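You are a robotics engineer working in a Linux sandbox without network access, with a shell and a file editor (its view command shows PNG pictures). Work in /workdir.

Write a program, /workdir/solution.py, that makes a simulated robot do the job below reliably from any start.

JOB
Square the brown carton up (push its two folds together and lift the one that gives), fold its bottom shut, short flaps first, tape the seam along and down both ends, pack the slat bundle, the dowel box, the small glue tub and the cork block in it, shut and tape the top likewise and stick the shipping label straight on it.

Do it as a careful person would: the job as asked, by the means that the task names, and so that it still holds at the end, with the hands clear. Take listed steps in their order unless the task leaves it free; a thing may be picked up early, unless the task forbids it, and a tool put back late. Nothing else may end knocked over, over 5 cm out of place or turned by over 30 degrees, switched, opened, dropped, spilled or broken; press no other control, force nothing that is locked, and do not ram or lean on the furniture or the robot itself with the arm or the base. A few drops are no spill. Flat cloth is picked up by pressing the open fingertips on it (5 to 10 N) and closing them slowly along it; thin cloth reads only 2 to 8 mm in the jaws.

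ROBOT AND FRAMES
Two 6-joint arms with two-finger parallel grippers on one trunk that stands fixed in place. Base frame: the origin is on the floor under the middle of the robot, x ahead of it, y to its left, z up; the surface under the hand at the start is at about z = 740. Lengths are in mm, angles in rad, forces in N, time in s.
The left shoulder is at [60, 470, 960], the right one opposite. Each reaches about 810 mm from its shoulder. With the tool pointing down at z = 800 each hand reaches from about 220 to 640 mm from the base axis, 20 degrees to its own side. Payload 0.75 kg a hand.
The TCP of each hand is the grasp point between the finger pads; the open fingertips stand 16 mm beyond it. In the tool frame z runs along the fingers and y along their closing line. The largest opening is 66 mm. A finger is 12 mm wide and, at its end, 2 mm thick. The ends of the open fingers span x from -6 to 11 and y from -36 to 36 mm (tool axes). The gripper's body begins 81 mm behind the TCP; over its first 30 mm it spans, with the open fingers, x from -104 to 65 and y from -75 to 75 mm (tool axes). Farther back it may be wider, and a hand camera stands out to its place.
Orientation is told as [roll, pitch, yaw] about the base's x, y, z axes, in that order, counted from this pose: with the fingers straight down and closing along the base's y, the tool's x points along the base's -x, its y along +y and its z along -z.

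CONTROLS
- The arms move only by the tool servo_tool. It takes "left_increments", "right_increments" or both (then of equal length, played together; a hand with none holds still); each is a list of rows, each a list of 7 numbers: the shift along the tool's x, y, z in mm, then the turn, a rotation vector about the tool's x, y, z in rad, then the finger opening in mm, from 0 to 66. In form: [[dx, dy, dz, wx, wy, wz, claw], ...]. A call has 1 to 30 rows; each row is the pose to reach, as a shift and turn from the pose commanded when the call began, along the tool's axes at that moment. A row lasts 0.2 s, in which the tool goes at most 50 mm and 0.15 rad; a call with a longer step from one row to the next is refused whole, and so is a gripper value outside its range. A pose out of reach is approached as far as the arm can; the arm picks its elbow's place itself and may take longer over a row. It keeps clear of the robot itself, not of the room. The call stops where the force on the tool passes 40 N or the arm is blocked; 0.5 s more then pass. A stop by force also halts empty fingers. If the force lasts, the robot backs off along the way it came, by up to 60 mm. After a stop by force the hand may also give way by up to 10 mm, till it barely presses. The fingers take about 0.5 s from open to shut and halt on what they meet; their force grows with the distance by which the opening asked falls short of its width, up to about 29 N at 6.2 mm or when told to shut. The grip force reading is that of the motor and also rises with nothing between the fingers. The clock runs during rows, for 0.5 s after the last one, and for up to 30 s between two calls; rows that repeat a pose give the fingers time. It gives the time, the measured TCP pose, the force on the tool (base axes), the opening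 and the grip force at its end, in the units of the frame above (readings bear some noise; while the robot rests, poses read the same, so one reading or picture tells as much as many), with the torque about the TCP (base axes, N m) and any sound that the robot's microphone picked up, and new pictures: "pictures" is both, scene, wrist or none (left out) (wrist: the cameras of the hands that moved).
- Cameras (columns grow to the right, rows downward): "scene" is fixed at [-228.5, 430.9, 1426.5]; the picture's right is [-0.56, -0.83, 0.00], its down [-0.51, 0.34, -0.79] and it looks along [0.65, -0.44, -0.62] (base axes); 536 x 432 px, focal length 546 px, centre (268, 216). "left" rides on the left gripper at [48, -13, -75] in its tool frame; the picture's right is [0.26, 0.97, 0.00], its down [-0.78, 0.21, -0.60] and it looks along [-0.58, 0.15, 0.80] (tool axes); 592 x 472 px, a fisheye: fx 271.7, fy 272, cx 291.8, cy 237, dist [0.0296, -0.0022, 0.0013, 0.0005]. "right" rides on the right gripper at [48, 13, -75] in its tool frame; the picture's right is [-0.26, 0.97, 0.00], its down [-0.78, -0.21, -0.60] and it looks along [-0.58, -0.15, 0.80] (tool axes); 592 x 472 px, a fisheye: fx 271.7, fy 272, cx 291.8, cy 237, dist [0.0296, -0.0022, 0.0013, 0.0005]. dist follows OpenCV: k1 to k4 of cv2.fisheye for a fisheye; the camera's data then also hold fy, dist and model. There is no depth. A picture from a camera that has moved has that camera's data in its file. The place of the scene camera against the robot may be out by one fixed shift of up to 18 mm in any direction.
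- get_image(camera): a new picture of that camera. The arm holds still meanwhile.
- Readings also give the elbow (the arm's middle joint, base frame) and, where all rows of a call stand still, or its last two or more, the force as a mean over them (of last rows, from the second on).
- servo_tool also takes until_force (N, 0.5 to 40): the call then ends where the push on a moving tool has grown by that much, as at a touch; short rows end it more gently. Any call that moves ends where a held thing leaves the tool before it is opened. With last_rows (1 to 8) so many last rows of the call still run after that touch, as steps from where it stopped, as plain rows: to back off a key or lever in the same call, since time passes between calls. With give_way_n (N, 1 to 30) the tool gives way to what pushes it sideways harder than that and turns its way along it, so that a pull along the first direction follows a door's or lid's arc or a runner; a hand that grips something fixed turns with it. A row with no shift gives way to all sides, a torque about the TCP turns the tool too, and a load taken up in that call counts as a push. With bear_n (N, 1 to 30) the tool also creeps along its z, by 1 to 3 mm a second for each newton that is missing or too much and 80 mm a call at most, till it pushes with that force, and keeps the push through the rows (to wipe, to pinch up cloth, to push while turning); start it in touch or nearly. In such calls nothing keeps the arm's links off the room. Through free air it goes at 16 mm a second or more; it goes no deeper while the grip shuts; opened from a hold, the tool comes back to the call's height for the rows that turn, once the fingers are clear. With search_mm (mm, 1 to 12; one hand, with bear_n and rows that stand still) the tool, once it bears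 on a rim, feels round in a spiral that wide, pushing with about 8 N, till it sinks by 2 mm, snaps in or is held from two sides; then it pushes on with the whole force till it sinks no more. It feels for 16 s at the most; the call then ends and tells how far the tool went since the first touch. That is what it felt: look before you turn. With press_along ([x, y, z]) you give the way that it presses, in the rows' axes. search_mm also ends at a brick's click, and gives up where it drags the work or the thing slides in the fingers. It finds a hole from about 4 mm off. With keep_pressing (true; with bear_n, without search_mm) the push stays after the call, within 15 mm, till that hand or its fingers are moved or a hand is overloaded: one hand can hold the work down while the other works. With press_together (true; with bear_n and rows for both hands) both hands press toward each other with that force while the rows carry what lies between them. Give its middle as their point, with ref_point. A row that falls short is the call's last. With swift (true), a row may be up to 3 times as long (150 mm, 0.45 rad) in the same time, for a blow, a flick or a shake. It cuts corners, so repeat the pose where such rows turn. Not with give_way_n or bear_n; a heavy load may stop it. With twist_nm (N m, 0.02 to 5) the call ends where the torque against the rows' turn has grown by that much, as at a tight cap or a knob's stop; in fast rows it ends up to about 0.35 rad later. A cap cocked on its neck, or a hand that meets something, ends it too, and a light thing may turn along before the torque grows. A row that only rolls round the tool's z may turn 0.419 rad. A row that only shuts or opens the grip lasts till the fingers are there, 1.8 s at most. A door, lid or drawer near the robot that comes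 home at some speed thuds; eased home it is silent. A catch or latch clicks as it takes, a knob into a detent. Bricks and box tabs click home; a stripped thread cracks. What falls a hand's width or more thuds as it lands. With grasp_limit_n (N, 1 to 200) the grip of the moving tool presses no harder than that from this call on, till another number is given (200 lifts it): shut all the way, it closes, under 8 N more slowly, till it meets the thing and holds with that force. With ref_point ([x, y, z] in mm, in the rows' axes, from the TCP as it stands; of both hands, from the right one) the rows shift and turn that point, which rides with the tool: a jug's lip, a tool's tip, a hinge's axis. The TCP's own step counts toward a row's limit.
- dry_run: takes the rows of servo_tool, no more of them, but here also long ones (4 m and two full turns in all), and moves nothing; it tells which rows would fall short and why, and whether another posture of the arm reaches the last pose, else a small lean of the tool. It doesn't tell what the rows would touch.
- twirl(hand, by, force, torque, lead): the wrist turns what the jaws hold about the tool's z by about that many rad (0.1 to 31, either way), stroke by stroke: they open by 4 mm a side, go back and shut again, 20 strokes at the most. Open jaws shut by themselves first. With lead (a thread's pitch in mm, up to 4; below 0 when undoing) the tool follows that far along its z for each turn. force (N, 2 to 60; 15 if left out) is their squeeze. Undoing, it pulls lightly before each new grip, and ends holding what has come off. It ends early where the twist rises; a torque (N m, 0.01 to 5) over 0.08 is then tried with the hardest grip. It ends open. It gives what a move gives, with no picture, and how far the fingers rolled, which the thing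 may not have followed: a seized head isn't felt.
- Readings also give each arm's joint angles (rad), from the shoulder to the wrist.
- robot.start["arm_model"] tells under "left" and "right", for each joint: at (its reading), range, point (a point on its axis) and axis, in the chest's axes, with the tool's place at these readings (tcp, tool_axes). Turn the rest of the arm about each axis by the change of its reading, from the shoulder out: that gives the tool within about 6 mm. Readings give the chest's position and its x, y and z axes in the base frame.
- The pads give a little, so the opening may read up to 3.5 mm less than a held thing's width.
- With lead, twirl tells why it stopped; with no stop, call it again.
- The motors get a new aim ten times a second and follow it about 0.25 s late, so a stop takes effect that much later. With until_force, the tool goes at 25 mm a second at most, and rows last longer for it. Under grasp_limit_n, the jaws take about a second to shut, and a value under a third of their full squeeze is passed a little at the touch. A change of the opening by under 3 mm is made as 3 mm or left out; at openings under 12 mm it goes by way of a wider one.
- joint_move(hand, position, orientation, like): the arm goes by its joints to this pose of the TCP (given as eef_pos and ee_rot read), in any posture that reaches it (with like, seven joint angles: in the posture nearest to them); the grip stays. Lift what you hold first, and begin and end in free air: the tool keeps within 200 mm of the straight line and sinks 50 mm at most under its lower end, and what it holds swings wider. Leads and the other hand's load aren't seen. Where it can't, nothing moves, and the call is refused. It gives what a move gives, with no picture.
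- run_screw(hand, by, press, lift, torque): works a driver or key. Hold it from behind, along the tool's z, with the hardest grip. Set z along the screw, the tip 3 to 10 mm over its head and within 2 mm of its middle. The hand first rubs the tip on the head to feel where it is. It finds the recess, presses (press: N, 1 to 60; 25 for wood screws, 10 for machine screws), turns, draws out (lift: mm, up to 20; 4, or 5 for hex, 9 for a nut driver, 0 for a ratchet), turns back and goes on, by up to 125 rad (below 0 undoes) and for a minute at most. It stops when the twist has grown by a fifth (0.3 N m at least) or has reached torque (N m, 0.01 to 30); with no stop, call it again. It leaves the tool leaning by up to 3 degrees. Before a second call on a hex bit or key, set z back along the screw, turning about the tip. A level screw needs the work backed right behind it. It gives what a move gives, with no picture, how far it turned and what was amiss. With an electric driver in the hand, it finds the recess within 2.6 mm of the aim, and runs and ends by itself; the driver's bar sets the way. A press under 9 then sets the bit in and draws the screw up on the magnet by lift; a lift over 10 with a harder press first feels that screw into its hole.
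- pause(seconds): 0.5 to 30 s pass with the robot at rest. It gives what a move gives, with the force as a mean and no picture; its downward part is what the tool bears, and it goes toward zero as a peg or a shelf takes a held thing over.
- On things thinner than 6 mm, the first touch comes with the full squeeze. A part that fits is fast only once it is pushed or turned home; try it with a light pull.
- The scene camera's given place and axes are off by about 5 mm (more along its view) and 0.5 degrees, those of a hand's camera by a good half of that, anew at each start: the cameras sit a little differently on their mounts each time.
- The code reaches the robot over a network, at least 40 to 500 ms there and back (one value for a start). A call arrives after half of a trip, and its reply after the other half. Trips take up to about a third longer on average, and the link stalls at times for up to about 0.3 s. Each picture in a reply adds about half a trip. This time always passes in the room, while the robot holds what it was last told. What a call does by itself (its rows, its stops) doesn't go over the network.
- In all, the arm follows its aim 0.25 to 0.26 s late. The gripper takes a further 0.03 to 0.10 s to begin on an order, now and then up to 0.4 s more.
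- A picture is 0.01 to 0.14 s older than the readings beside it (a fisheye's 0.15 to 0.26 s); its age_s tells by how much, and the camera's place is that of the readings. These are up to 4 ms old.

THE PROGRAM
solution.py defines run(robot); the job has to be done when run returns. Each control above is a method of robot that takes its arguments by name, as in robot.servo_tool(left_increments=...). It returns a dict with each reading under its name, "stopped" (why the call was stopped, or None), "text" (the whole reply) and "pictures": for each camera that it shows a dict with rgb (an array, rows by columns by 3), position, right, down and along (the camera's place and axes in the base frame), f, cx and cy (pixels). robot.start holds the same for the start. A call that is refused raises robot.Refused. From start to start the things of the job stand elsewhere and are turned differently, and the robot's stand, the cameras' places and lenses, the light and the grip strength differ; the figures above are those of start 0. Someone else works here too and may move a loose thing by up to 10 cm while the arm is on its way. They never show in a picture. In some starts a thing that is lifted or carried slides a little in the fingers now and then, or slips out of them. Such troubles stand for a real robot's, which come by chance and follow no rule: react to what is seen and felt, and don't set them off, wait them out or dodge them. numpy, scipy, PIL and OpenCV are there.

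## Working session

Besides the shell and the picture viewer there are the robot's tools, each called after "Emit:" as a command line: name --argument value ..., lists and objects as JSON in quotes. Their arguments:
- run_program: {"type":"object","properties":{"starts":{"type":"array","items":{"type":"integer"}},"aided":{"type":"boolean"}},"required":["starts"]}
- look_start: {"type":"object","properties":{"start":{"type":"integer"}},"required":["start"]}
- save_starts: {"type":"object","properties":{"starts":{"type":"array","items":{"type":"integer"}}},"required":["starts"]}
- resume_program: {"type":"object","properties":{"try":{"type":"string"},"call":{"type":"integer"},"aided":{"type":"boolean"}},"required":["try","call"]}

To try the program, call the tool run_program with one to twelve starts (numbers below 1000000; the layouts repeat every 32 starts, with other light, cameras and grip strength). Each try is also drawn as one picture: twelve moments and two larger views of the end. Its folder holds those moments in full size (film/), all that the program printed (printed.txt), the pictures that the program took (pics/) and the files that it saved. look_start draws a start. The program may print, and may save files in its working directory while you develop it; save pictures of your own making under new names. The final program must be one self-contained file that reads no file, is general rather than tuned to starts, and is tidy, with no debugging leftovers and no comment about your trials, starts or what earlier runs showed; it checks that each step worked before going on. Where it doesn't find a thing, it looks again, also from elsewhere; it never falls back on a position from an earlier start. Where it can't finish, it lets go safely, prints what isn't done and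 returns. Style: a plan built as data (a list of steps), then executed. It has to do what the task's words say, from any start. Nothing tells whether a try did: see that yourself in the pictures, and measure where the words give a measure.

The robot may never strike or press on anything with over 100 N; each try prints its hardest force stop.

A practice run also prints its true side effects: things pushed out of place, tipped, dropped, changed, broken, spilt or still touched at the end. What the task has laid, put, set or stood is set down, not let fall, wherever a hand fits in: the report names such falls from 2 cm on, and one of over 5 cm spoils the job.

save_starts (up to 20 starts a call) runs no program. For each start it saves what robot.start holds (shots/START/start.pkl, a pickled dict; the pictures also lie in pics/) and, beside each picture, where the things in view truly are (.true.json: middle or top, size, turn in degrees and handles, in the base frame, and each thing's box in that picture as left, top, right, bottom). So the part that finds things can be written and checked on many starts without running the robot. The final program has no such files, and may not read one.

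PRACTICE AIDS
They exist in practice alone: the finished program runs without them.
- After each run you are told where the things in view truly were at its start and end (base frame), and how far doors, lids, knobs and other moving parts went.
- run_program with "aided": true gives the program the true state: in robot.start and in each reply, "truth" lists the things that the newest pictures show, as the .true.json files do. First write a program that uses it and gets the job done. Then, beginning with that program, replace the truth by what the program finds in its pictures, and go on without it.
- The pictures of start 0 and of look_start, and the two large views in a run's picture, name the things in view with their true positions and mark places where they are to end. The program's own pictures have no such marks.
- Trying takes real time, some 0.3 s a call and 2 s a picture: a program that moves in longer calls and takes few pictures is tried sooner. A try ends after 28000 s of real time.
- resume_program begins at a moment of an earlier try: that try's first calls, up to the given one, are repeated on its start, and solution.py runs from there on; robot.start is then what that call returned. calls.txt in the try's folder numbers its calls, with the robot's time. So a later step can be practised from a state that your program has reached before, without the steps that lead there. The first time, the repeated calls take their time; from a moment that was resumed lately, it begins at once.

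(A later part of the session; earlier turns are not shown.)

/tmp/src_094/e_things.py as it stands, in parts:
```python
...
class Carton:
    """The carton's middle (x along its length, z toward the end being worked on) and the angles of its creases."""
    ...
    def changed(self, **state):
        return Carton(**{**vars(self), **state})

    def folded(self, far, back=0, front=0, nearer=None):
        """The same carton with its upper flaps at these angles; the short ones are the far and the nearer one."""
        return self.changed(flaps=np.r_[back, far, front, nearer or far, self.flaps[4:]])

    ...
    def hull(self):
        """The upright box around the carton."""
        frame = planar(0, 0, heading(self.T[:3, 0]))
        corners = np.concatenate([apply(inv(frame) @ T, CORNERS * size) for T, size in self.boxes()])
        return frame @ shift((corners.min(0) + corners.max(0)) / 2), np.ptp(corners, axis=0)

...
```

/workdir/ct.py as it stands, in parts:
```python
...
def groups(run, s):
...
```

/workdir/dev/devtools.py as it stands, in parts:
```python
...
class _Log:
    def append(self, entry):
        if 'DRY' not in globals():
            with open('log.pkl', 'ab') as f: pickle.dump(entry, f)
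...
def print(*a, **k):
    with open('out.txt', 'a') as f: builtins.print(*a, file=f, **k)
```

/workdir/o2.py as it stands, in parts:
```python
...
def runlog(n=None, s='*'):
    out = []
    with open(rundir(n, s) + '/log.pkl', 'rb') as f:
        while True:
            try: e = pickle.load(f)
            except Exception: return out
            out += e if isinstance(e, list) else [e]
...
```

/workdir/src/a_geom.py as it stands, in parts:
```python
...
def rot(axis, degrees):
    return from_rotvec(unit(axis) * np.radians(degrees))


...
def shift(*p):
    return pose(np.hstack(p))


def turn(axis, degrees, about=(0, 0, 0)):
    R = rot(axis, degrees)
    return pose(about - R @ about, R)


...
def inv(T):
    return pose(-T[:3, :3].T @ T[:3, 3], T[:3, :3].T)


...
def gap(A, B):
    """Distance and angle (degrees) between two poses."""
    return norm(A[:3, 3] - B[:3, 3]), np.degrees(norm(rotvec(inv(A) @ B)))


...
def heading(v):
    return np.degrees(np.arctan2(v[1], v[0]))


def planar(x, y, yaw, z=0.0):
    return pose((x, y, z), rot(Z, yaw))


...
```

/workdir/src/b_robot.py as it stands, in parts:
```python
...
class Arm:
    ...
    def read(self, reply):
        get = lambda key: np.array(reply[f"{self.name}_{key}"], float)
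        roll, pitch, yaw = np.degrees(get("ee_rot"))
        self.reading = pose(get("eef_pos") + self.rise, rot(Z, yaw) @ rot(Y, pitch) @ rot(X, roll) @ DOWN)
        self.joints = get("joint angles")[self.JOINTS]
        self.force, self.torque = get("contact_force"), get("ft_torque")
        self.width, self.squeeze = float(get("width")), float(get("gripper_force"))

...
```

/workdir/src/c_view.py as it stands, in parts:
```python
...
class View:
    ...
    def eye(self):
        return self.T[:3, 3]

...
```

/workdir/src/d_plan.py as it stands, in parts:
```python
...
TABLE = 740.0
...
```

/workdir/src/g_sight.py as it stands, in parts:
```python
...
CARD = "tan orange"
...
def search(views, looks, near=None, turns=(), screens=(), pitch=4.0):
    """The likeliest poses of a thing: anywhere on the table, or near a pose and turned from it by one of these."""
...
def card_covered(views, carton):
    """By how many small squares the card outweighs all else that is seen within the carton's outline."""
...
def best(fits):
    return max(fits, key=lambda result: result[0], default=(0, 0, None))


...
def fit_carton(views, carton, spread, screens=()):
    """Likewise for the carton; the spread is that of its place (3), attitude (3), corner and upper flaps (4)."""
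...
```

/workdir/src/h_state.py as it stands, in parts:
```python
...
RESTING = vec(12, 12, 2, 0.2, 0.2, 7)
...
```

```bash
cd /workdir && cat src/g_sight.py | sed -n 1,215p; cat ct.py; cat src/e_things.py
```

```text
# ---------------------------------------------------------------- seeing

# Log ratios of red to green and of green to blue in per cent, counted from those of the table. The robot is grey.
TINTS = dict(grey=(-8, -11), slate=(-20, -23), blue=(-36, -40), green=(-50, 14), mint=(-29, -3), table=(0, 0),
             tan=(5, 16), orange=(20, 48), red=(58, 0))
COLOURS = [*TINTS, "white"]
CARD = "tan orange"
TABLE_AREA = (490, 0), (340, 720)

# The height of each thing's middle over the table, and the boxes that it shows. A flat square stands for a disc.
LOOKS = dict(
    leaflet=(4, [("white", (15, 0, 0), (30, 420, 0))]),
    carton=(0, [(CARD, (0, -75, 5), (241, 370, 10))]),
    gun=(29, [("red", (-88, -17, 0), (129, 20, 26)), ("red", (35, 8, 27), (74, 74, 0)),
              ("orange red", (35, 8, 24), (110, 110, 0))]),
    feeder=(75, [("white", (0, 0, 0), (76, 114, 0)), ("slate blue white", (0, 26, -38), (120, 118, 74))]),
    slat=(15, [("blue slate", (0, 0, 0), (42, 46, 30)), ("tan orange white blue slate", (0, 0, 0), (140, 46, 30))]),
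    dowel=(17, [("green mint", (0, 0, 0), (85, 52, 34))]),
    tub=(17, [("red", (0, 0, 17), (55, 55, 0))]),
    cork=(14, [(CARD, (0, 0, 0), (90, 50, 28))]),
    label=(0, [("white", (0, 0, 0), (76, 114, 0))]))
LOOKS.update({f"fallen {name}": (SIZES[name][1] / 2, [(own, at, (x, z, y)) for own, at, (x, y, z) in LOOKS[name][1]])
              for name in ("slat", "dowel", "cork")})
LOOKS["fallen gun"] = 29, [("red", (-88, 17, 0), (129, 20, 26)), ("orange red", (35, -8, 22), (110, 110, 0))]

# Places along and above the carton's middle that the tape has to cover, with the least contrast that it shows there.
TAPE_TRACK = np.array([(117, 14, 14), (117, 33, 14), *((x, 50, 32) for x in np.linspace(93, -93, 7)),
                       (-117, 33, 14), (-117, 14, 14)])


def shades_of(view):
    """For each pixel its two tints and its log brightness, in per cent."""
    red, green, blue = cv2.split(100 * np.log(cv2.GaussianBlur(view.rgb.astype(np.float32), (0, 0), 0.6) + 6))
    return cv2.merge([red - green, green - blue, green])


def sample(image, uv, how=cv2.INTER_LINEAR):
    values = cv2.remap(image, uv.reshape(len(uv), -1, 2).astype(np.float32), None, how)
    return values.reshape(uv.shape[:-1] + image.shape[2:])


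def ground_grid(middle, half, pitch):
    xs, ys = (np.arange(m - h, m + h, pitch) for m, h in zip(middle, half))
    return np.stack(np.meshgrid(xs, ys, TABLE, indexing="ij"), -1)[:, :, 0]


def table_tint(views, points):
    shades = np.array([sample(shades_of(view), view.project(points)) for view in views])
    return np.median(shades[shades[..., 2] > np.percentile(shades[..., 2], 95) - 45], 0)[:2]


def classify(view, tint):
    """Gives each pixel of the view the number of its colour."""
    view.shades = shades_of(view)
    tints = cv2.GaussianBlur(view.shades[..., :2], (0, 0), 0.8) - tint
    view.colours = np.argmin([((tints - t) ** 2).sum(2) for t in np.float32([*TINTS.values()])], 0).astype(np.uint8)
    view.colours[(view.colours < 2) & (view.shades[..., 2] > 505.0 + 25 * view.colours)] = COLOURS.index("white")
    view.colours[view.shades[..., 2] + view.shades[..., 0] < 350] = COLOURS.index("grey")
    return view


def near_edge(views):
    """How far ahead of the robot the table begins; the floor before it is darker."""
    grid = ground_grid((310, -30), (110, 250), 4)
    light = np.hstack([sample(view.shades, view.project(grid))[..., 2] for view in views])
    shown = np.hstack([sample(view.colours, view.project(grid), cv2.INTER_NEAREST) > 0 for view in views])
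    dark = shown & (light < np.median(light[-5:][shown[-5:]]) - 50)
    return grid[np.argmax(np.cumsum(2 * dark.sum(1) - shown.sum(1))), 0, 0]


def among(colours, names):
    return np.array([colour in names.split() for colour in COLOURS])[colours]


def colour_map(views, grid, names, screens=()):
    """For each point the share of the views that show one of these colours; near and steep views count most."""
    votes, total, screens = 0, 0, Solids(screens)
    for view in views:
        colours, sight = sample(view.colours, view.project(grid), cv2.INTER_NEAREST), view.eye - grid
        shown = (colours > 0) & ~screens.hide(grid.reshape(-1, 3), view.eye).reshape(colours.shape)
        weight = shown * (300 * sight[..., 2] / norm(sight) ** 2) ** 4
        votes, total = votes + weight * among(colours, names), total + weight
    return np.float32(votes / (total + 1e-4))


def search(views, looks, near=None, turns=(), screens=(), pitch=4.0):
    """The likeliest poses of a thing: anywhere on the table, or near a pose and turned from it by one of these."""
    height, parts = looks
    if near is None:
        grid, yaws = ground_grid(*TABLE_AREA, pitch), np.arange(-180, 180, 7.5)
    else:
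        grid, yaws = ground_grid(near[:2, 3], (130 + parts[0][2][0],) * 2, pitch), heading(near[:, 0]) + turns
    scores = np.zeros((len(yaws), *grid.shape[:2]))
    for names, centre, size in parts:
        seen = colour_map(views, grid + (height + centre[2] + size[2] / 2) * Z, names, screens)
        span = pitch * ((norm(vec(*centre[:2])) + norm(vec(*size[:2])) / 2 + 24) // pitch)
        around = ground_grid((pitch / 2, pitch / 2), (span + pitch / 2,) * 2, pitch)
        for score, yaw in zip(scores, yaws):
            local = (around @ rot(Z, yaw) - centre)[..., :2]
            out = norm(local) - size[0] / 2 if size[0] == size[1] else (abs(local) - vec(*size[:2]) / 2).max(2)
            inside, rim = out < 0, (out >= 0) & (out < 16)
            score += cv2.filter2D(seen, -1, inside / inside.sum() - rim / rim.sum(), borderType=cv2.BORDER_REPLICATE)
    scores[:, Solids(screens).distances(grid.reshape(-1, 3) + height * Z).reshape(grid.shape[:2]) < 8] = -1
    for _ in range(3):
        k, i, j = np.unravel_index(scores.argmax(), scores.shape)
        if scores[k, i, j] > 0.12 * len(parts):
            yield planar(*grid[i, j, :2], yaws[k], TABLE + height)
        scores[:, norm(grid - grid[i, j]) < 40] = -1


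def edge_pieces(size):
    """Pairs of points that cut the edges of a box, or the rim of a disc, into short pieces."""
    if size[0] == size[1]:
        lines = [np.array([size[0] / 2 * vec(cosd(a), sind(a), 0) for a in range(0, 361, 15)])]
    else:
        corners = np.unique(CORNERS * size, axis=0)
        lines = [np.linspace(a, b, int(np.sqrt(norm(a - b))))
                 for a, b in itertools.combinations(corners, 2) if (a != b).sum() == 1 and norm(a - b) > 12]
    return np.concatenate([np.stack([line[:-1], line[1:]], 1) for line in lines])


def visible(view, points, solids):
    return view.frames(points) & ~solids.hide(points, view.eye) & (view.past_robot(points) > -8)


def find_edges(view, pieces, inner, names, blur):
    """Looks across the pieces for edges that have one of these colours on their inner side.

    Gives for each piece the direction across it, how far off its edge is, how sure that is and whether it is in view.
    """
    middles, ends = pieces.mean(1), view.project(pieces)
    across = unit(np.cross(pieces[:, 1] - pieces[:, 0], middles - view.eye))
    across *= np.where(((middles - inner) * across).sum(1) < 0, -1, 1)[:, None]
    stride = view.project(middles + across) - view.project(middles)
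    step = np.maximum(0.9 / np.maximum(norm(stride), 0.01), blur / 4)[:, None]
    offsets = np.arange(-13, 14) * step
    uv = np.linspace(ends[:, 0], ends[:, 1], 5, axis=1)[:, None] + (offsets[..., None] * stride[:, None])[:, :, None]
    shades, colours = sample(view.shades, uv), sample(view.colours, uv, cv2.INTER_NEAREST)
    contrast = norm(np.median(shades[:, 2:] - shades[:, :-2], 2) * (1.5, 2, 1))
    before, peak, after = contrast[:, 1:-3], contrast[:, 2:-2], contrast[:, 3:-1]
    offsets = offsets[:, 3:-3] + step * (after - before) / np.maximum(4 * peak - 2 * before - 2 * after, 1e-3)
    weights = (peak >= np.maximum(before, after)) * peak ** 4 / (peak ** 4 + 10.0 ** 4)
    open_view = (colours > 0) | (view.past_robot(middles) > 10)[:, None, None]
    weights *= among(colours[:, :-6], names).mean(2) * (0.15 + 0.85 * open_view[:, 6:].mean(2))
    weights *= np.exp(-0.5 * offsets ** 2 / (blur ** 2 + step ** 2))
    sure = weights.sum(1)
    shown = open_view[:, 9:18].mean((1, 2)) > 0.7
    scale = np.hypot(blur, step)
    return across / scale, (weights * offsets).sum(1) / (sure + 1e-6) / scale[:, 0], sure, shown


def fit(views, model, spread, names, screens, blurs, start=0.0):
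    """Moves the boxes that model(x) gives onto the edges in the views; x is expected within spread of zero.

    Gives a score, the share of the edges that were found, and x.
    """
    x, boxes = spread * 0 + start, model(spread * 0)
    local = [edge_pieces(size) for _, size in boxes]
    owner, local = np.repeat(range(len(boxes)), list(map(len, local))), np.concatenate(local)

    def place(x):
        boxes = model(x)
        T = np.array([T for T, _ in boxes])[owner]
        return local @ T[:, :3, :3].transpose(0, 2, 1) + T[:, None, :3, 3], T[:, :3, 3], boxes

    for n, blur in enumerate(blurs):
        pieces, inner, boxes = place(x)
        middles, solids = pieces.mean(1), Solids([*boxes, *screens])
        if n % 4 == 0:
            motion = np.stack([place(x + e)[0].mean(1) - middles for e in np.eye(len(x))], -1)
        A, b, found, missed = np.diag(spread ** -2.0), -x / spread ** 2, 0, 0
        for view in views:
            k = visible(view, middles, solids)
            if k.any():
                across, off, sure, shown = find_edges(view, pieces[k], inner[k], names, blur)
                J = np.einsum("ni,nij->nj", across, motion[k])
                JW = J.T * sure / (sure + 0.3)
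                A, b = A + JW @ J, b + JW @ off
                found, missed = found + np.minimum(sure, 1)[shown].sum(), missed + np.maximum(1 - sure, 0)[shown].sum()
        x = x + 1.2 * np.linalg.solve(A, b)
    return found - missed / 2 - 2 * np.log1p((x / spread) ** 2).sum(), found / (found + missed + 8), x


def colour_misses(views, boxes, names, screens):
    """For each box, how many of its points are seen neither white nor in its own colours, and how many at all."""
    counts, screens = np.zeros((2, len(boxes))), Solids(screens)
    for i, ((T, size), own) in enumerate(zip(boxes, names)):
        shares = [(0.3,) if side == min(size) else (-0.33, 0, 0.33) for side in size]
        points = apply(T, size * list(itertools.product(*shares)))
        for view in views:
            colours = sample(view.colours, view.project(points), cv2.INTER_NEAREST)
            colours = colours[((colours > 0) | (view.past_robot(points) > 10)) & visible(view, points, screens)]
            counts[:, i] += (~among(colours, own + " white")).sum(), len(colours)
    return counts


def card_covered(views, carton):
    """By how many small squares the card outweighs all else that is seen within the carton's outline."""
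    solids, middle, balance = Solids(carton.boxes()), carton.T[:3, 3], 0
    square = ground_grid((0, 0), (230, 230), 7).reshape(-1, 3) * (X + Y)
    for view in views:
        points = apply(pose(middle, axes(view.eye - middle, x=X)), square)
        colours = sample(view.colours, view.project(points), cv2.INTER_NEAREST)
        within = solids.hide(3 * points - 2 * view.eye, view.eye) & view.frames(points) & (colours > 0)
        balance += (2 * among(colours[within], CARD) - 1).sum()
    return balance


def best(fits):
    return max(fits, key=lambda result: result[0], default=(0, 0, None))


def fit_thing(views, name, T, spread, screens=()):
from o2 import *
def groups(run, s):
    L = runlog(run, s); vs = {v.call: v for v in views_of(run, s)}
    for v in vs.values():
        if getattr(v, 'robot_balls', None) is None:
            b = [arm_balls(a, *v.hands[a.name][1:]) for a in (LA, RA)]; T, _, w = v.hands['right']
            v.robot_balls = np.concatenate(b + [placed(T @ inv(GUN_HOLD), GUN_BALLS)] * int(20 < w < 25 and v.step in ('tape_seam', 'put_back', 'take_gun', 'return_gun', 'make_room')))
    groups.views = vs
    for k, n, d in L:
        if k == 'carton':
            yield n, d, lambda n=n, d=d: [classify(vs[c], d['tints'][vs[c].name]) for c in (n - 2, n - 1, n)]
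def crop(v, c, cs=(), size=330):
    uv = v.project(c.T[:3, 3] + 20 * Z).astype(int); r = 100 if v.arm is None else 220; im = up(v.rgb, 2)
    for k, col in zip(cs, ((0, 255, 0), (255, 0, 255))):
        for T, s in k.boxes()[4:8]: draw_box(im, v, T, s, col, 2)
    uv = np.clip(uv, r, np.array(v.rgb.shape[1::-1]) - r)
    return cv2.resize(cv2.getRectSubPix(im, (4 * r, 4 * r), tuple(map(float, 2 * uv))), (size, size), interpolation=cv2.INTER_AREA)


# ---------------------------------------------------------------- things

LENGTH, WIDTH, HEIGHT, FLAP, BOARD = 220.0, 150.0, 91.0, 75.0, 3.5
CORNERS = np.array(list(itertools.product((-0.5, 0.5), repeat=3)))
ROLLER = vec(141.5, -51, 0)
GUN_HOLD = pose((-44, -17, 3), axes(vec(1, 0, -1), y=-Y))
GUN_BALLS = np.array([(35 + 32 * cosd(a), 8 + 32 * sind(a), 0, 32) for a in range(0, 360, 60)]
                     + [(138, -48, 0, 26), (120, -25, 0, 28), (85, -25, 0, 36)])
LABEL_BALLS = np.array([(0, 20, -20, 50.0)])
SIZES = dict(slat=vec(140, 46, 30), dowel=vec(85, 52, 34), tub=vec(55, 55, 34), cork=vec(90, 50, 28))
SHAPES = dict(gun=[((35, 8, 0), (112, 76, 58)), ((35, 8, 0), (76, 112, 58)), ((112, -34, 0), (88, 62, 58)),
                   ((-86, -17, -7), (135, 22, 42)), ((-20, -9, -25), (36, 62, 8))],
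              feeder=[((0, 14, -37), (120, 146, 76))], label=[((0, 0, 0), (76, 114, 0))],
              leaflet=[((97 + 19 * i, 0, 29 + 67 * i), (194 - 38 * i, 420, 67)) for i in range(4)])
WEIGHTS = dict(slat=0.1, dowel=0.08, tub=0.08, cork=0.04, gun=0.42, label=0.002)
GRIP_WIDTHS = dict(slat=45, dowel=51, tub=54, cork=49, gun=21)
SQUEEZES = dict(slat=25, dowel=10, tub=10, cork=10, gun=200)


def boxes_of(name, T):
    """The boxes that a thing at this pose fills."""
    return [(T @ shift(*middle), vec(*size)) for middle, size in SHAPES.get(name) or [((0, 0, 0), SIZES[name])]]


def box_balls(size):
    """Balls that roughly fill a box."""
    radius = size.min() / 2
    rows = [np.linspace(radius - side / 2, side / 2 - radius, int(side / radius)) for side in size]
    return np.array([(*p, radius + 2) for p in itertools.product(*rows)])


def balls_of(name, T):
    return np.concatenate([placed(middle, box_balls(np.maximum(size, 30))) for middle, size in boxes_of(name, T)])


class Carton:
    """The carton's middle (x along its length, z toward the end being worked on) and the angles of its creases."""

    def __init__(self, T, corner=2.0, flaps=np.zeros(8)):
        self.T, self.corner, self.flaps = T, corner, np.array(flaps, float)

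    def changed(self, **state):
        return Carton(**{**vars(self), **state})

    def folded(self, far, back=0, front=0, nearer=None):
        """The same carton with its upper flaps at these angles; the short ones are the far and the nearer one."""
        return self.changed(flaps=np.r_[back, far, front, nearer or far, self.flaps[4:]])

    @property
    def shut(self):
        return self.flaps[[0, 2]].min() > 75

    @property
    def trapped(self):
        """Whether a long flap leans over the short ones far enough to keep them down."""
        return self.flaps[[0, 2]].max() > 26

    def holds(self, T, height):
        """Whether a pose is between the walls and at most this high above their middle."""
        return (abs(apply(inv(self.T), T[:3, 3])) < (LENGTH / 2, WIDTH / 2, height)).all()

    def turned_over(self):
        """The same carton, told from its other end."""
        return Carton(self.T @ turn(X, 180), 180 - self.corner, self.flaps[[6, 5, 4, 7, 2, 1, 0, 3]])

    def turned_round(self):
        """The same carton, told with its x axis the other way."""
        return Carton(self.T @ turn(Z, 180), self.corner, self.flaps[[2, 3, 0, 1, 6, 7, 4, 5]])

    def walls(self):
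        """For each wall the middle of its inner face, with y pointing outward, and its length."""
        along, across = LENGTH / 2 * X, WIDTH / 2 * vec(cosd(self.corner), sind(self.corner), 0)
        corners = [along + across, along - across, -along - across, -along + across]
        return [(self.T @ pose((a + b) / 2, axes(Z, x=b - a)), norm(b - a))
                for a, b in zip(np.roll(corners, 1, 0), corners)]

    def hinge(self, i):
        """The middle of an upper flap's crease, with the axes of its wall."""
        return self.walls()[i][0] @ shift(0, BOARD / 2, HEIGHT / 2 - BOARD * (i % 2))

    def hull(self):
        """The upright box around the carton."""
        frame = planar(0, 0, heading(self.T[:3, 0]))
        corners = np.concatenate([apply(inv(frame) @ T, CORNERS * size) for T, size in self.boxes()])
        return frame @ shift((corners.min(0) + corners.max(0)) / 2), np.ptp(corners, axis=0)

    def boxes(self):
        """The four walls, the four upper flaps and the four lower flaps."""
        walls, flaps = [], ([], [])
        for i, (T, length) in enumerate(self.walls()):
            middle, height = T @ shift(0, BOARD / 2, 0), HEIGHT - 2 * BOARD * (i % 2)
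            walls.append((middle, vec(length, BOARD, height)))
            for end, up in enumerate((1, -1)):
                hinge = middle @ pose(Z * up * height / 2, rot(X, up * self.flaps[4 * end + i]))
                flaps[end].append((hinge @ shift(0, 0, up * FLAP / 2), vec(length - 6, BOARD, FLAP)))
        return walls + flaps[0] + flaps[1]
```

```bash
cd /workdir && cat dev/y1.py; cat dev/rep.py | head -80; cat py; cat sub.py; cat da.sh
```

```text
STOP = 99; TRIES = 3; SHIFT = 0

NAMES = dict(slat='slat bundle', dowel='dowel box', tub='small glue tub', cork='cork block', gun='red tape gun', feeder='shipping label', label='shipping label')
FRAME = [np.eye(4)]
def true_pose(name):
    t = TRUTH[NAMES.get(name, name)]; return FRAME[0] @ pose(t['centre'], rot(Z, t['yaw']))
def fresh(name, n=2): return NAMES[name] in TRUTH and TRUTH[NAMES[name]]['seen'] >= DEV['calls'] - n
def explain(options, scenes, idle=None):
    tracks = []
    for arm, paths in options.items():
        rs = [rate(arm, p, scenes) for p in paths]; k = int(np.argmax([r[0] for r in rs])); m, qs = rs[k]; p = paths[k]
        print(arm.name, [round(max(-99, r[0])) for r in rs][:16])
        if qs is None:
            print('   ', [max([round(ease(arm, q)) for q in arm.postures(w[0])], default=None) for w in p]); continue
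        print('  ease', [round(ease(arm, q)) for q in qs]); print('  dist', [round(s.clearance(arm_balls(arm, q, w[1]))) for q, w, s in zip(qs, p, itertools.cycle(scenes))])
        d, n, B = min((s.distance(b[None]), n, tuple(b)) for n, (q, s) in enumerate(zip(qs, itertools.cycle(scenes))) for b in arm_balls(arm, q, 0)[len(FINGER_BALLS):]); print('  ball', round(d), n, np.round(B), apply(inv(arm.fk(qs[n])), B[:3]).round())
        tracks.append([loaded_balls(arm, q, w[1]) for q, w in zip(qs, p)])
    if idle and tracks: tracks.append([loaded_balls(idle, idle.q, idle.width)] * len(tracks[0]))
    if len(tracks) == 2: print('  hands', [round(d) for d in map(ball_distance, *tracks)])
def true_carton(since=3):
    fr = {n[13:]: t for n, t in TRUTH.items() if n.startswith('brown carton') and 'centre' in t and t['seen'] >= max(x['seen'] for x in TRUTH.values()) - since}
    sides = ['back', 'right', 'front', 'left']
    a = [180 - t['now'] if n == 'back wall' else t['now'] for n, t in fr.items() if n.endswith('wall')]
    names = [s + ' wall' if s != 'front' else '' for s in sides] + [f'{s} {e} flap' for e in ('bottom', 'top') for s in sides]
    c = Carton(np.eye(4), np.mean(a) if a else 90, [TRUTH.get('brown carton ' + n, {}).get('now', 0) for n in names[4:]])
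    P = np.array([(T[:3, 3], apply(FRAME[0], fr[n]['centre'])) for n, (T, _) in zip(names, c.boxes()) if n in fr]); m = P.mean(0)
    U, _, V = np.linalg.svd((P[:, 1] - m[1]).T @ (P[:, 0] - m[0])); R = U @ np.diag([1, 1, np.linalg.det(U @ V)]) @ V
    return c.changed(T=pose(m[1] - R @ m[0], R))
def nearest_telling(c, like): return min((c, c.turned_round(), c.turned_over(), c.turned_over().turned_round()), key=lambda k: gap(k.T, like.T)[1])
def I(a): return ' '.join(str(int(round(x))) for x in np.ravel(a))
def tell(c): return f"{I(c.T[:3, 3])} y{heading(c.T[:3, 0]):.0f} c{c.corner:.0f} [{I(c.flaps[:4])}]"
def safe(f):
    def g(*a):
        try: f(*a)
        except Exception as e: print('  ?', f.__name__, repr(e)[:60])
    return g
@safe
def report_all(job, views):
    print('\n  rise', job.robot.left.rise[2].round(1))
    if TRUTH:
        FRAME[0] = np.eye(4); ks = [k for k in job.things if NAMES.get(k) in TRUTH]
        P = np.array([(true_pose(k)[:2, 3], job.things[k][:2, 3]) for k in ks]); ok = norm(P[:, 0] - P[:, 1]) < 25; m = P[ok].mean(0); a, b = (P[ok] - m).transpose(1, 0, 2)
        R = rot(Z, np.degrees(np.arctan2((a[:, 0] * b[:, 1] - a[:, 1] * b[:, 0]).sum(), (a * b).sum())))
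        job.frame = FRAME[0] = pose(np.r_[m[1], 0] - R @ np.r_[m[0], 0], R)
        print('  found', *[f"{k} {norm((job.things[k] - true_pose(k))[:2, 3]):.1f}" for k in ks])
@safe
def report_carton(job, views, expected, result):
    s, share, c = result; o = f"  C#{DEV['calls']} {s:.0f} {share:.2f} {tell(c)}"
    LOG.append(('carton', DEV['calls'], dict(expected=[vars(e) for e in expected], got=vars(c), tints={v.arm.name if v.arm else 'scene': job.tints[v.arm] for v in views}, frame=FRAME[0])))
    if TRUTH:
        t = nearest_telling(true_carton(2), c); d = gap(t.T, c.T)
        o += f' e{d[0]:.1f}' if d[0] < 4 and d[1] < 2 and abs(t.corner - c.corner) < 3 and abs(t.flaps - c.flaps).max() < 7 else f' TRUE {tell(t)} {I(t.flaps[4:])} a{d[1]:.0f}'
    print(o)
@safe
def report_thing(job, name, score, share, T):
    o = f"  L#{DEV['calls']} {name} {score:.0f} {share:.2f} {I(T[:3, 3])} y{heading(T[:, 0]):.0f}"
    if TRUTH and fresh(name): G = true_pose(name); o += f" e {I((T - G)[:3, 3])} y{wrap(heading(T[:, 0]) - heading(G[:, 0]), 180) * (name != 'tub'):.0f}" + (' TILT' * (TRUTH[NAMES[name]]['tilt'] > 3))
    print(o)
@safe
def report_grip(job, arm, score, share, T):
    name, grip = job.held[arm]; N = arm.now @ job.first_grips[arm]; D = inv(N) @ T
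    o = f"  G#{DEV['calls']} {name} {score:.0f} {share:.2f} d {I(D[:3, 3])} r {np.degrees(rotvec(D)).round(1)} w{arm.width}"
    if TRUTH and fresh(name): o += f" true {I(apply(inv(N), true_pose(name)[:3, 3]))}"
    print(o)
@safe
def peek(job, name):
    if not TRUTH or 'DRY' in globals(): return
    job.robot.look(job.robot.right if job.held else job.robot.left); t = TRUTH[NAMES[name]]; G = true_pose(name)
    N = job.robot.right.now @ job.held[job.robot.right][1] if job.held else job.carton.T
    print('  P', name, fresh(name, 0), I(apply(inv(N), G[:3, 3])), 'yaw', round(wrap(heading(G[:, 0]) - heading(N[:, 0]), 360)), 'tilt', t['tilt'])
@safe
def rel(job, tag, *arms):
    if not TRUTH or 'DRY' in globals(): return
    R = job.carton.T[:3, :3]; job.robot.look(arms[0]); c = nearest_telling(true_carton(0), job.carton)
    print('  R', tag, *[I((a.now - a.aim)[:3, 3] @ R) + ';' for a in arms], tell(c))
def upgrade(job):
    FRAME[0] = getattr(job, 'frame', np.eye(4)); return job
def run(link):
    job, done = restore(link); job = job or Job(link); n0, k0 = map(int, done.split()[0].split('.')) if done else (0, -1)
    n0 -= SHIFT * (n0 > 1)
    def wrapped(n, k, step):
#!/bin/bash
cd /workdir; PYTHONPATH=$PYTHONPATH:/workdir exec python3 "$@"
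def _p(f): return '/workdir/' + (f if '.' in f else f'src/{f}.py')
def sub(f,a,b,n=None):
    f=_p(f); s=open(f).read(); assert a in s,(f,a); open(f,'w').write(s.replace(a,b))
def cut(f,a,b,new):
    """replace from the start of a up to (not including) b; b None = end of file"""
    f=_p(f); s=open(f).read(); i=s.index(a); j=s.index(b,i+1) if b else len(s); open(f,'w').write(s[:i]+new+s[j:])
#!/bin/bash
cd /workdir; export EX=${EX:--999} OMP_NUM_THREADS=1 OPENBLAS_NUM_THREADS=1
timeout 560 python3 dryall.py "list($1)[::2]" "${@:2}" > /tmp/d0.txt 2>&1 & timeout 560 python3 dryall.py "list($1)[1::2]" "${@:2}" > /tmp/d1.txt 2>&1; wait; cat /tmp/d0.txt /tmp/d1.txt | sort -s -n
```

```bash
cd /workdir && cat > st1.py <<'EOF'
from o2 import *
import glob, re
rows = []
for d in sorted(glob.glob('runs/10[2-8]_start*')) + sorted(glob.glob('runs/09[5-9]_start*')):
    run, s = int(d[5:8]), int(d.split('start')[1])
    try: L = runlog(run, s)
    except Exception as e: continue
    txt = {int(m[1]): m for m in re.finditer(r'C#(\d+) (-?\d+) ([\d.]+) (.*)', open(d + '/out.txt').read())}
    for k, n, dd in L:
        if k == 'carton' and n in txt:
            j = min(gap(dd['got']['T'], e['T'])[0] for e in dd['expected'])
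            m = txt[n]
            rows.append((run, s, n, j, int(m[2]), float(m[3]), m[4]))
print(len(rows))
for r in rows:
    if r[3] > 22 or r[4] < 10: print(r[:3], round(r[3]), r[4], r[5], r[6][:110])
EOF
./py st1.py | tail -60; sed -n 215,282p src/g_sight.py
```

```text
2851
(108, 234, 161) 157 -26 0.42 368 -220 863 y-25 c88 [-2 86 -24 84] TRUE 445 -85 861 y-26 c83 [-1 0 0 -1] 0 0 1 0 a1
(108, 234, 182) 222 592 0.23 524 -62 859 y-66 c96 [13 85 52 85] TRUE 446 -86 861 y-26 c83 [-1 0 0 -1] 0 0 1 0 a40
(108, 234, 201) 273 599 0.21 540 -8 867 y-28 c112 [51 88 52 88] TRUE 446 -86 861 y-26 c83 [-1 0 0 -1] 0 0 1 0 a2
(108, 234, 220) 214 624 0.22 517 -67 855 y-62 c91 [14 87 15 87] TRUE 446 -86 861 y-26 c83 [-1 0 0 -1] 0 0 1 0 a37
(95, 106, 78) 1 3 0.36 317 -1 746 y-96 c2 [0 0 1 0] e1.0
(95, 106, 104) 38 2582 0.59 354 6 746 y-92 c2 [1 0 2 1] e0.6
(95, 115, 107) 57 2602 0.63 367 -107 746 y-94 c3 [0 0 0 0] e0.2
(95, 116, 155) 27 2549 0.57 362 -36 747 y-101 c2 [-1 1 0 -1] e1.6
def fit_thing(views, name, T, spread, screens=()):
    """The score, the share of edges found and the pose of the thing's best match near T."""
    def model(x):
        return [(T @ nudge(x) @ shift(*middle), vec(*size)) for _, middle, size in LOOKS[name][1]]

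    names = [own for own, _, _ in LOOKS[name][1]]
    score, share, x = fit(views, model, spread, " ".join(names), screens, (6, 5, 4, 3, 2, 1.5, 1.2, 1.2))
    steep = [view for view in views if unit(view.eye - T[:3, 3]) @ T[:3, 2] > 0.55]
    wrong, seen = colour_misses(steep, model(x), names, screens)
    likely = (wrong < 0.7 * seen + 1).all() and Solids(screens).distances(apply(T, [x[:3]]))[0] > 4
    return score if likely else min(score, 0), share * likely, T @ nudge(x)


def fit_held_gun(view, tool, grip):
    """Likewise for the gun in the hand, by the outline of its red disc in the upper half of that hand's picture."""
    def misses(x, rays):
        disc = inv(tool @ nudge(x) @ grip @ shift(35, 8, 26.5))
        eye, ways = apply(disc, view.eye), rays @ disc[:3, :3].T
        far = -eye[2] / ways[:, 2]
        return np.r_[(norm(eye + ways * far[:, None]) - 36.5) * 120 / abs(far), x / (10, 1.5, 10, 2, 10, 2)]

    fits = []
    for outline in cv2.findContours(np.uint8(among(view.colours, "red")), cv2.RETR_EXTERNAL, cv2.CHAIN_APPROX_NONE)[0]:
        rays = view.rays(outline[::5, 0])
        rays = rays[view.frames(view.eye + rays)]
        if len(rays) > 30 and outline[..., 1].max() < view.centre[1]:
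            found = least_squares(misses, np.zeros(6), loss="soft_l1", args=[rays], max_nfev=30)
            agreed = abs(found.fun[:len(rays)]) < 1.2
            fits.append((agreed.sum(), 2 * agreed.mean() - 1, tool @ nudge(found.x) @ grip))
    return best(fits)


def fit_carton(views, carton, spread, screens=()):
    """Likewise for the carton; the spread is that of its place (3), attitude (3), corner and upper flaps (4)."""
    def varied(x):
        T = shift(carton.T[:3, 3]) @ nudge(x) @ pose(R=carton.T[:3, :3])
        return Carton(T, carton.corner + x[6], carton.flaps + np.r_[x[7:], np.zeros(4)])

    def fits(starts, blurs):
        for start in starts:
            score, share, x = fit(views, lambda x: varied(x).boxes(), spread, CARD, screens, blurs, start)
            wrong, _ = colour_misses(views, varied(x).boxes(), itertools.repeat(CARD), screens)
            yield score - 2 * wrong.sum(), share, x

    coarse, fine, each = (9, 7, 5, 4, 3, 2, 1.5, 1.5), (5, 3, 2, 1.5), np.eye(len(spread))
    match = best(fits([0], coarse))
    for i in np.flatnonzero(spread[:7] > 5):
        if match[1] < 0.55:
            match = best([match, *fits([match[2] + k * spread * each[i] for k in (-1.2, 1.2)], coarse)])
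    for i in 7 + np.flatnonzero(spread[7:] > 5):
        changes = np.linspace(0, 90, 6) - carton.flaps[i - 7]
        starts = [match[2] + (change - match[2][i]) * each[i] for change in changes if abs(change) < 2.5 * spread[i]]
        match = best([match, *fits(starts, fine)])
    return *match[:2], varied(match[2])


def tape_contrast(views, carton):
    """For each place of the tape's track, how much more orange it is than the card on either side of it."""
    points = apply(carton.T, [[(x, y, z) for y in (-54, -44, 44, 54, -10, 0, 10)] for x, z, _ in TAPE_TRACK])
    contrast, solids = np.zeros(len(points)), Solids(carton.boxes())
    for view in views:
        uv = view.project(points)
        orange, shown = sample(view.shades, uv)[..., :2].sum(2), sample(view.colours, uv, cv2.INTER_NEAREST) > 0
        shown &= visible(view, points.reshape(-1, 3), solids).reshape(shown.shape)
        for i in np.flatnonzero(shown[:, :4].any(1) & shown[:, 4:].any(1)):
            card, tape = (np.median(orange[i, side][shown[i, side]]) for side in (slice(4), slice(4, 7)))
            contrast[i] = max(contrast[i], tape - card)
    return contrast
```

```bash
cd /workdir && cat o2.py | head -60; cat > st2.py <<'EOF'
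from ct import *
G = {n: (d, v) for n, d, v in groups(108, 234)}
print(list(G))
for n in (161, 182):
    d, vf = G[n]; views = vf()
    exp = [Carton(**e) for e in d['expected']]
    for e in exp: print(n, 'exp', e.T[:3, 3].round(), round(heading(e.T[:, 0])), e.corner, e.flaps)
    true = Carton(planar(446, -86, -26, 861), 83, np.zeros(8))
    sp = np.r_[RESTING, 8, np.ones(4)]
    s, sh, c = fit_carton(views, true, sp); print('true', s, sh, card_covered(views, c))
    carton = exp[0].folded(0)
    T, size = carton.hull()
    looks = T[2, 3] - TABLE, [(CARD, (0, 0, level * size[2]), size * (1, 1, 0)) for level in (-0.4, 0, 0.4)]
    for m in search(views, looks, T, np.arange(-35, 36, 7)):
        s, sh, c = fit_carton(views, carton.changed(T=m @ inv(T) @ carton.T), sp); print(' guess', m[:3, 3].round(), round(heading(m[:, 0])), round(s), round(sh, 2), c.T[:3, 3].round())
    cv2.imwrite(f'v/st{n}.png', np.hstack([cv2.resize(v.rgb[..., ::-1], (500, 400)) for v in views]))
EOF
./py st2.py
```

```text
import glob, pickle, os, json, sys
for f in sorted(glob.glob('/workdir/src/*.py')): exec(compile(open(f).read(), f, 'exec'))
np.set_printoptions(precision=2, suppress=True, linewidth=200)
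def shot(s):
    d = pickle.load(open(f'/workdir/shots/{s}/start.pkl', 'rb')); th = {}
    for c in ['scene', 'left', 'right']:
        for t in json.load(open(f'/workdir/shots/{s}/pics/000_{c}.true.json'))['things']: th.setdefault(t['name'], dict(t))
    return d, th
def rundir(n=None, s='*'):
    if n is None: n = max(int(d.split('_')[0]) for d in os.listdir('/workdir/runs'))
    return sorted(glob.glob(f"/workdir/runs/{int(n):03d}_start{s}") or glob.glob(f"/workdir/runs/{int(n):03d}_*"))[0]
def runlog(n=None, s='*'):
    out = []
    with open(rundir(n, s) + '/log.pkl', 'rb') as f:
        while True:
            try: e = pickle.load(f)
            except Exception: return out
            out += e if isinstance(e, list) else [e]
def save(im, n='a'): cv2.imwrite(f'/workdir/v/{n}.png', im[..., ::-1] if im.ndim == 3 else im)
def tile(ims, cols):
    H=max(i.shape[0] for i in ims); W=max(i.shape[1] for i in ims); cols=min(cols,len(ims)); rows=(len(ims)+cols-1)//cols
    M=np.zeros((rows*H,cols*W,3),np.uint8)
    for k,i in enumerate(ims): M[k//cols*H:k//cols*H+i.shape[0],k%cols*W:k%cols*W+i.shape[1]]=i if i.ndim==3 else i[...,None]
    return M
_d = shot(15)[0]; LA, RA = Arm('left', _d), Arm('right', _d)
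def views_of(n=None, s='*'):
    out = []
    for k, c, d in runlog(n, s):
        if k == 'view':
            v = object.__new__(View); v.__dict__.update(d); v.call = c; v.arm = {'left': LA, 'right': RA}.get(v.name); out.append(v)
            v.robot_balls = np.concatenate([arm_balls(a, v.hands[a.name][1], v.hands[a.name][2]) for a in (LA, RA)])
    return out
def label(im, t):
    im = np.ascontiguousarray(im).copy(); cv2.putText(im, str(t), (3, 14), 0, .5, (255, 255, 0), 1); return im
def panels(T, wall=2, flaps={}):
    """dict name -> (pose, size) ; pose origin at panel centre"""
    out = {}; t = 3.5
    P = T @ shift(-110, 0, t / 2)
    for name, w, a in (('f', 220, wall), ('r', 150, 180 - wall), ('b', 220, wall), ('l', 150, 0)):
        M = P @ shift(w / 2, 0, -t / 2); h = 45.5 if w == 220 else 42
        out[name + 'w'] = (M, vec(w, 2 * h, t))
        for e, s in (('b', -1), ('t', 1)):
            out[name + e + 'f'] = (M @ shift(0, s * h, 0) @ turn(X, s * flaps.get(name + e + 'f', 0)) @ shift(0, s * 37.5, 0), vec(w - 6, 75, t))
        P = P @ shift(w, 0, 0) @ turn(Y, -a)
    return out
def draw_box(im, v, T, size, col=(0, 255, 0), sc=1):
    c = np.array([[x, y, z] for x in (-.5, .5) for y in (-.5, .5) for z in (-.5, .5)]) * size
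    for i in range(8):
        for k in (1, 2, 4):
            if not i & k:
                p = (v.project(apply(T, np.linspace(c[i], c[i | k], 12))) + .5) * sc - .5
                cv2.polylines(im, [np.clip(p * 16, -1e6, 1e6).astype(np.int32)], False, col, 1, cv2.LINE_AA, 4)
def up(im, sc): return cv2.resize(im, None, fx=sc, fy=sc, interpolation=cv2.INTER_CUBIC if sc > 1 else cv2.INTER_AREA)
def show(n, calls, cols=3, sc=1, crop=None, s='*'):
    ims = []
    for v in views_of(n, s):
        if calls is None or v.call in calls:
            im = v.rgb if crop is None else v.rgb[crop[1]:crop[3], crop[0]:crop[2]]
            ims.append(label(up(im, sc), f'{v.call}{v.name}'))
    save(tile(ims, cols))
[80, 92, 98, 111, 122, 134, 140, 147, 155, 161, 182, 201, 220]
161 exp [392. -64. 864.] -33 87.0 [-1.76 94.   -0.23 55.    0.    0.    0.    0.  ]
true 429.14960460117624 0.6749931979117415 3416
 guess [ 395. -210.  864.] -12 -53 0.4 [ 391. -228.  863.]
 guess [547.  -2. 864.] 2 -169 0.24 [566.  29. 863.]
 guess [511.  18. 864.] -68 -144 0.27 [513.  -4. 863.]
182 exp [ 368. -220.  863.] -25 87.89260242550796 [ -2.    86.03 -24.2   84.07   0.     0.     0.     0.  ]
182 exp [ 368. -220.  863.] -25 87.89260242550796 [0. 0. 0. 0. 0. 0. 0. 0.]
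182 exp [ 368. -220.  863.] -25 87.89260242550796 [ 0. 60.  0. 60.  0.  0.  0.  0.]
182 exp [ 368. -220.  863.] -25 87.89260242550796 [14. 87. 16. 87.  0.  0.  0.  0.]
182 exp [ 368. -220.  863.] -25 87.89260242550796 [12. 85. 52. 85.  0.  0.  0.  0.]
182 exp [ 368. -220.  863.] -25 87.89260242550796 [52. 88. 52. 88.  0.  0.  0.  0.]
true 471.53338316635063 0.6896449273410203 2954
 guess [525. -63. 863.] -60 -208 0.24 [526. -63. 861.]
 guess [573. -67. 863.] -32 -299 0.12 [608. -11. 868.]
 guess [ 365. -139.  863.] -60 -623 0.15 [ 379. -136.  862.]
```

```bash
cd /workdir && sed -n 1,30p src/a_geom.py; grep -n "^def \|^class " src/a_geom.py; cat > st3.py <<'EOF'
from ct import *
import time
from scipy.optimize import minimize
def onto_card(views, carton):
    def moved(x):
        return shift(x[0], x[1], 0) @ turn(Z, x[2] / 3, carton.T[:3, 3]) @ carton.T
    start = dict(initial_simplex=60 * np.eye(4, 3, -1), xatol=4, fatol=50)
    r = minimize(lambda x: -card_covered(views, carton.changed(T=moved(x))), 0 * X, method="Nelder-Mead", options=start)
    return moved(r.x), r.nfev
rng = np.random.default_rng(0)
sp = np.r_[RESTING, 4, np.ones(4)]
run, s = int(sys.argv[1]), int(sys.argv[2]); ok = [0, 0, 0, 0]
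for n, d, vf in list(groups(run, s))[::int(sys.argv[3])]:
    views = vf(); got = Carton(**d['got'])
    if s == 234 and n >= 161: got = Carton(planar(446, -86, -26, 861), 83, np.zeros(8))
    a = rng.uniform(0, 360); off = shift(rot(Z, a) @ (rng.uniform(40, 100) * X)) @ turn(Z, rng.uniform(-15, 15), got.T[:3, 3])
    c = got.changed(T=off @ got.T); t0 = time.time()
    T, nf = onto_card(views, c); t1 = time.time()
    sc, sh, f = fit_carton(views, c.changed(T=T), sp)
    H, size = c.hull()
    looks = H[2, 3] - TABLE, [(CARD, (0, 0, level * size[2]), size * (1, 1, 0)) for level in (-0.4, 0, 0.4)]
    s2, sh2, f2 = best([fit_carton(views, c.changed(T=m @ inv(H) @ c.T), sp) for m in search(views, looks, H, np.arange(-35, 36, 7))] + [fit_carton(views, c, sp)])
    e1, e2 = gap(f.T, got.T)[0], gap(f2.T, got.T)[0]
    ok = np.add(ok, [1, e1 < 8, e2 < 8, (e1 if sc > s2 else e2) < 8])
    if max(e1, e2) > 8: print(n, groups.views[n].step, 'off', gap(c.T, got.T).round(), 'climb', gap(T, got.T).round(), nf, round(t1 - t0, 1), 'fit', round(e1), round(sc), round(sh, 2), '| search', round(e2), round(s2), round(sh2, 2))
print(ok)
EOF
export OMP_NUM_THREADS=1; (./py st3.py 108 234 1 > /tmp/a.txt 2>&1 &  ./py st3.py 108 230 2 > /tmp/b.txt 2>&1; wait); cat /tmp/a.txt /tmp/b.txt
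```

```text
"""Squares up, tapes, packs, shuts and labels a carton with two arms.

Lengths are in mm and all poses are 4 x 4 matrices in the robot's base frame.
"""
import contextlib
import itertools
import re
from functools import partial

import cv2
import numpy as np
from scipy.optimize import least_squares

X, Y, Z = np.eye(3)
DOWN = np.diag([-1.0, 1.0, -1.0])


class Failure(Exception):
    """A step cannot be completed."""


class Refusal(Failure):
    """The robot did not accept a call, or kept an arm from going where it was told."""


class Slip(Failure):
    """What a hand held has left it."""


def require(fact, complaint):
18:class Failure(Exception):
22:class Refusal(Failure):
26:class Slip(Failure):
30:def require(fact, complaint):
37:def vec(*a):
41:def norm(v):
45:def unit(v):
50:def wrap(a, period=2 * np.pi):
54:def cosd(a):
58:def sind(a):
62:def from_rotvec(w):
66:def rotvec(R):
70:def rot(axis, degrees):
74:def pose(p=(0, 0, 0), R=np.eye(3)):
80:def shift(*p):
84:def turn(axis, degrees, about=(0, 0, 0)):
89:def nudge(x):
94:def inv(T):
98:def apply(T, P):
102:def blend(A, B, t):
107:def gap(A, B):
112:def axes(z, x=None, y=None):
119:def heading(v):
123:def planar(x, y, yaw, z=0.0):
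127:def padded(lists):
Traceback (most recent call last):
  File "/workdir/st3.py", line 25, in <module>
    if max(e1, e2) > 8: print(n, groups.views[n].step, 'off', gap(c.T, got.T).round(), 'climb', gap(T, got.T).round(), nf, round(t1 - t0, 1), 'fit', round(e1), round(sc), round(sh, 2), '| search', round(e2), round(s2), round(sh2, 2))
                                                              ^^^^^^^^^^^^^^^^^^^^^
AttributeError: 'tuple' object has no attribute 'round'. Did you mean: 'count'?
Traceback (most recent call last):
  File "/workdir/st3.py", line 25, in <module>
    if max(e1, e2) > 8: print(n, groups.views[n].step, 'off', gap(c.T, got.T).round(), 'climb', gap(T, got.T).round(), nf, round(t1 - t0, 1), 'fit', round(e1), round(sc), round(sh, 2), '| search', round(e2), round(s2), round(sh2, 2))
                                                              ^^^^^^^^^^^^^^^^^^^^^
AttributeError: 'tuple' object has no attribute 'round'. Did you mean: 'count'?
```

```bash
cd /workdir && sed -i 's/gap(c.T, got.T).round()/np.round(gap(c.T, got.T))/; s/gap(T, got.T).round()/np.round(gap(T, got.T))/' st3.py; export OMP_NUM_THREADS=1; (./py st3.py 108 234 1 > /tmp/a.txt 2>&1 &  ./py st3.py 108 230 2 > /tmp/b.txt 2>&1; wait); cat /tmp/a.txt /tmp/b.txt
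```

```text
140 stand_up off [65. 14.] climb [6. 4.] 38 1.0 fit 0 266 0.71 | search 11 202 0.65
147 stand_up off [80.  4.] climb [1. 0.] 64 1.6 fit 0 364 0.71 | search 25 192 0.59
161 fold_short_flaps off [81.  5.] climb [9. 1.] 71 1.6 fit 3 422 0.67 | search 152 -55 0.39
201 start_afresh off [72.  6.] climb [0. 0.] 45 1.1 fit 2 464 0.69 | search 21 51 0.42
220 start_afresh off [93. 13.] climb [1. 1.] 67 1.7 fit 3 465 0.68 | search 120 -143 0.26
[13 13  8 13]
142 square_up off [89. 12.] climb [ 6. 90.] 55 1.3 fit 11 -159 0.23 | search 2 84 0.44
205 fold_front_flap off [92.  1.] climb [3. 0.] 56 1.5 fit 0 208 0.7 | search 35 -134 0.21
295 tape_seam off [81.  5.] climb [13. 10.] 65 2.4 fit 0 90 0.52 | search 63 -128 0.22
390 slat off [72.  6.] climb [58. 25.] 49 1.4 fit 47 -135 0.35 | search 29 -140 0.35
465 tub off [93. 13.] climb [3. 2.] 62 1.5 fit 0 177 0.62 | search 54 -234 0.19
519 slide_to_work off [74.  5.] climb [1. 0.] 45 1.0 fit 0 320 0.68 | search 25 19 0.42
532 slide_to_work off [60.  3.] climb [2. 0.] 35 1.1 fit 0 323 0.68 | search 104 -141 0.27
559 tuck_front_flap off [90.  9.] climb [3. 0.] 56 1.6 fit 0 127 0.67 | search 39 -154 0.18
660 tape_seam off [58.  5.] climb [2. 2.] 48 1.2 fit 0 182 0.7 | search 59 -53 0.39
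680 tape_seam off [97.  4.] climb [4. 4.] 62 1.9 fit 1 74 0.53 | search 100 -73 0.37
781 press_label off [97.  0.] climb [3. 2.] 48 1.4 fit 0 144 0.58 | search 68 -117 0.28
817 return_gun off [77. 15.] climb [1. 0.] 59 1.6 fit 0 186 0.62 | search 54 -198 0.24
[26 24 15 25]
```

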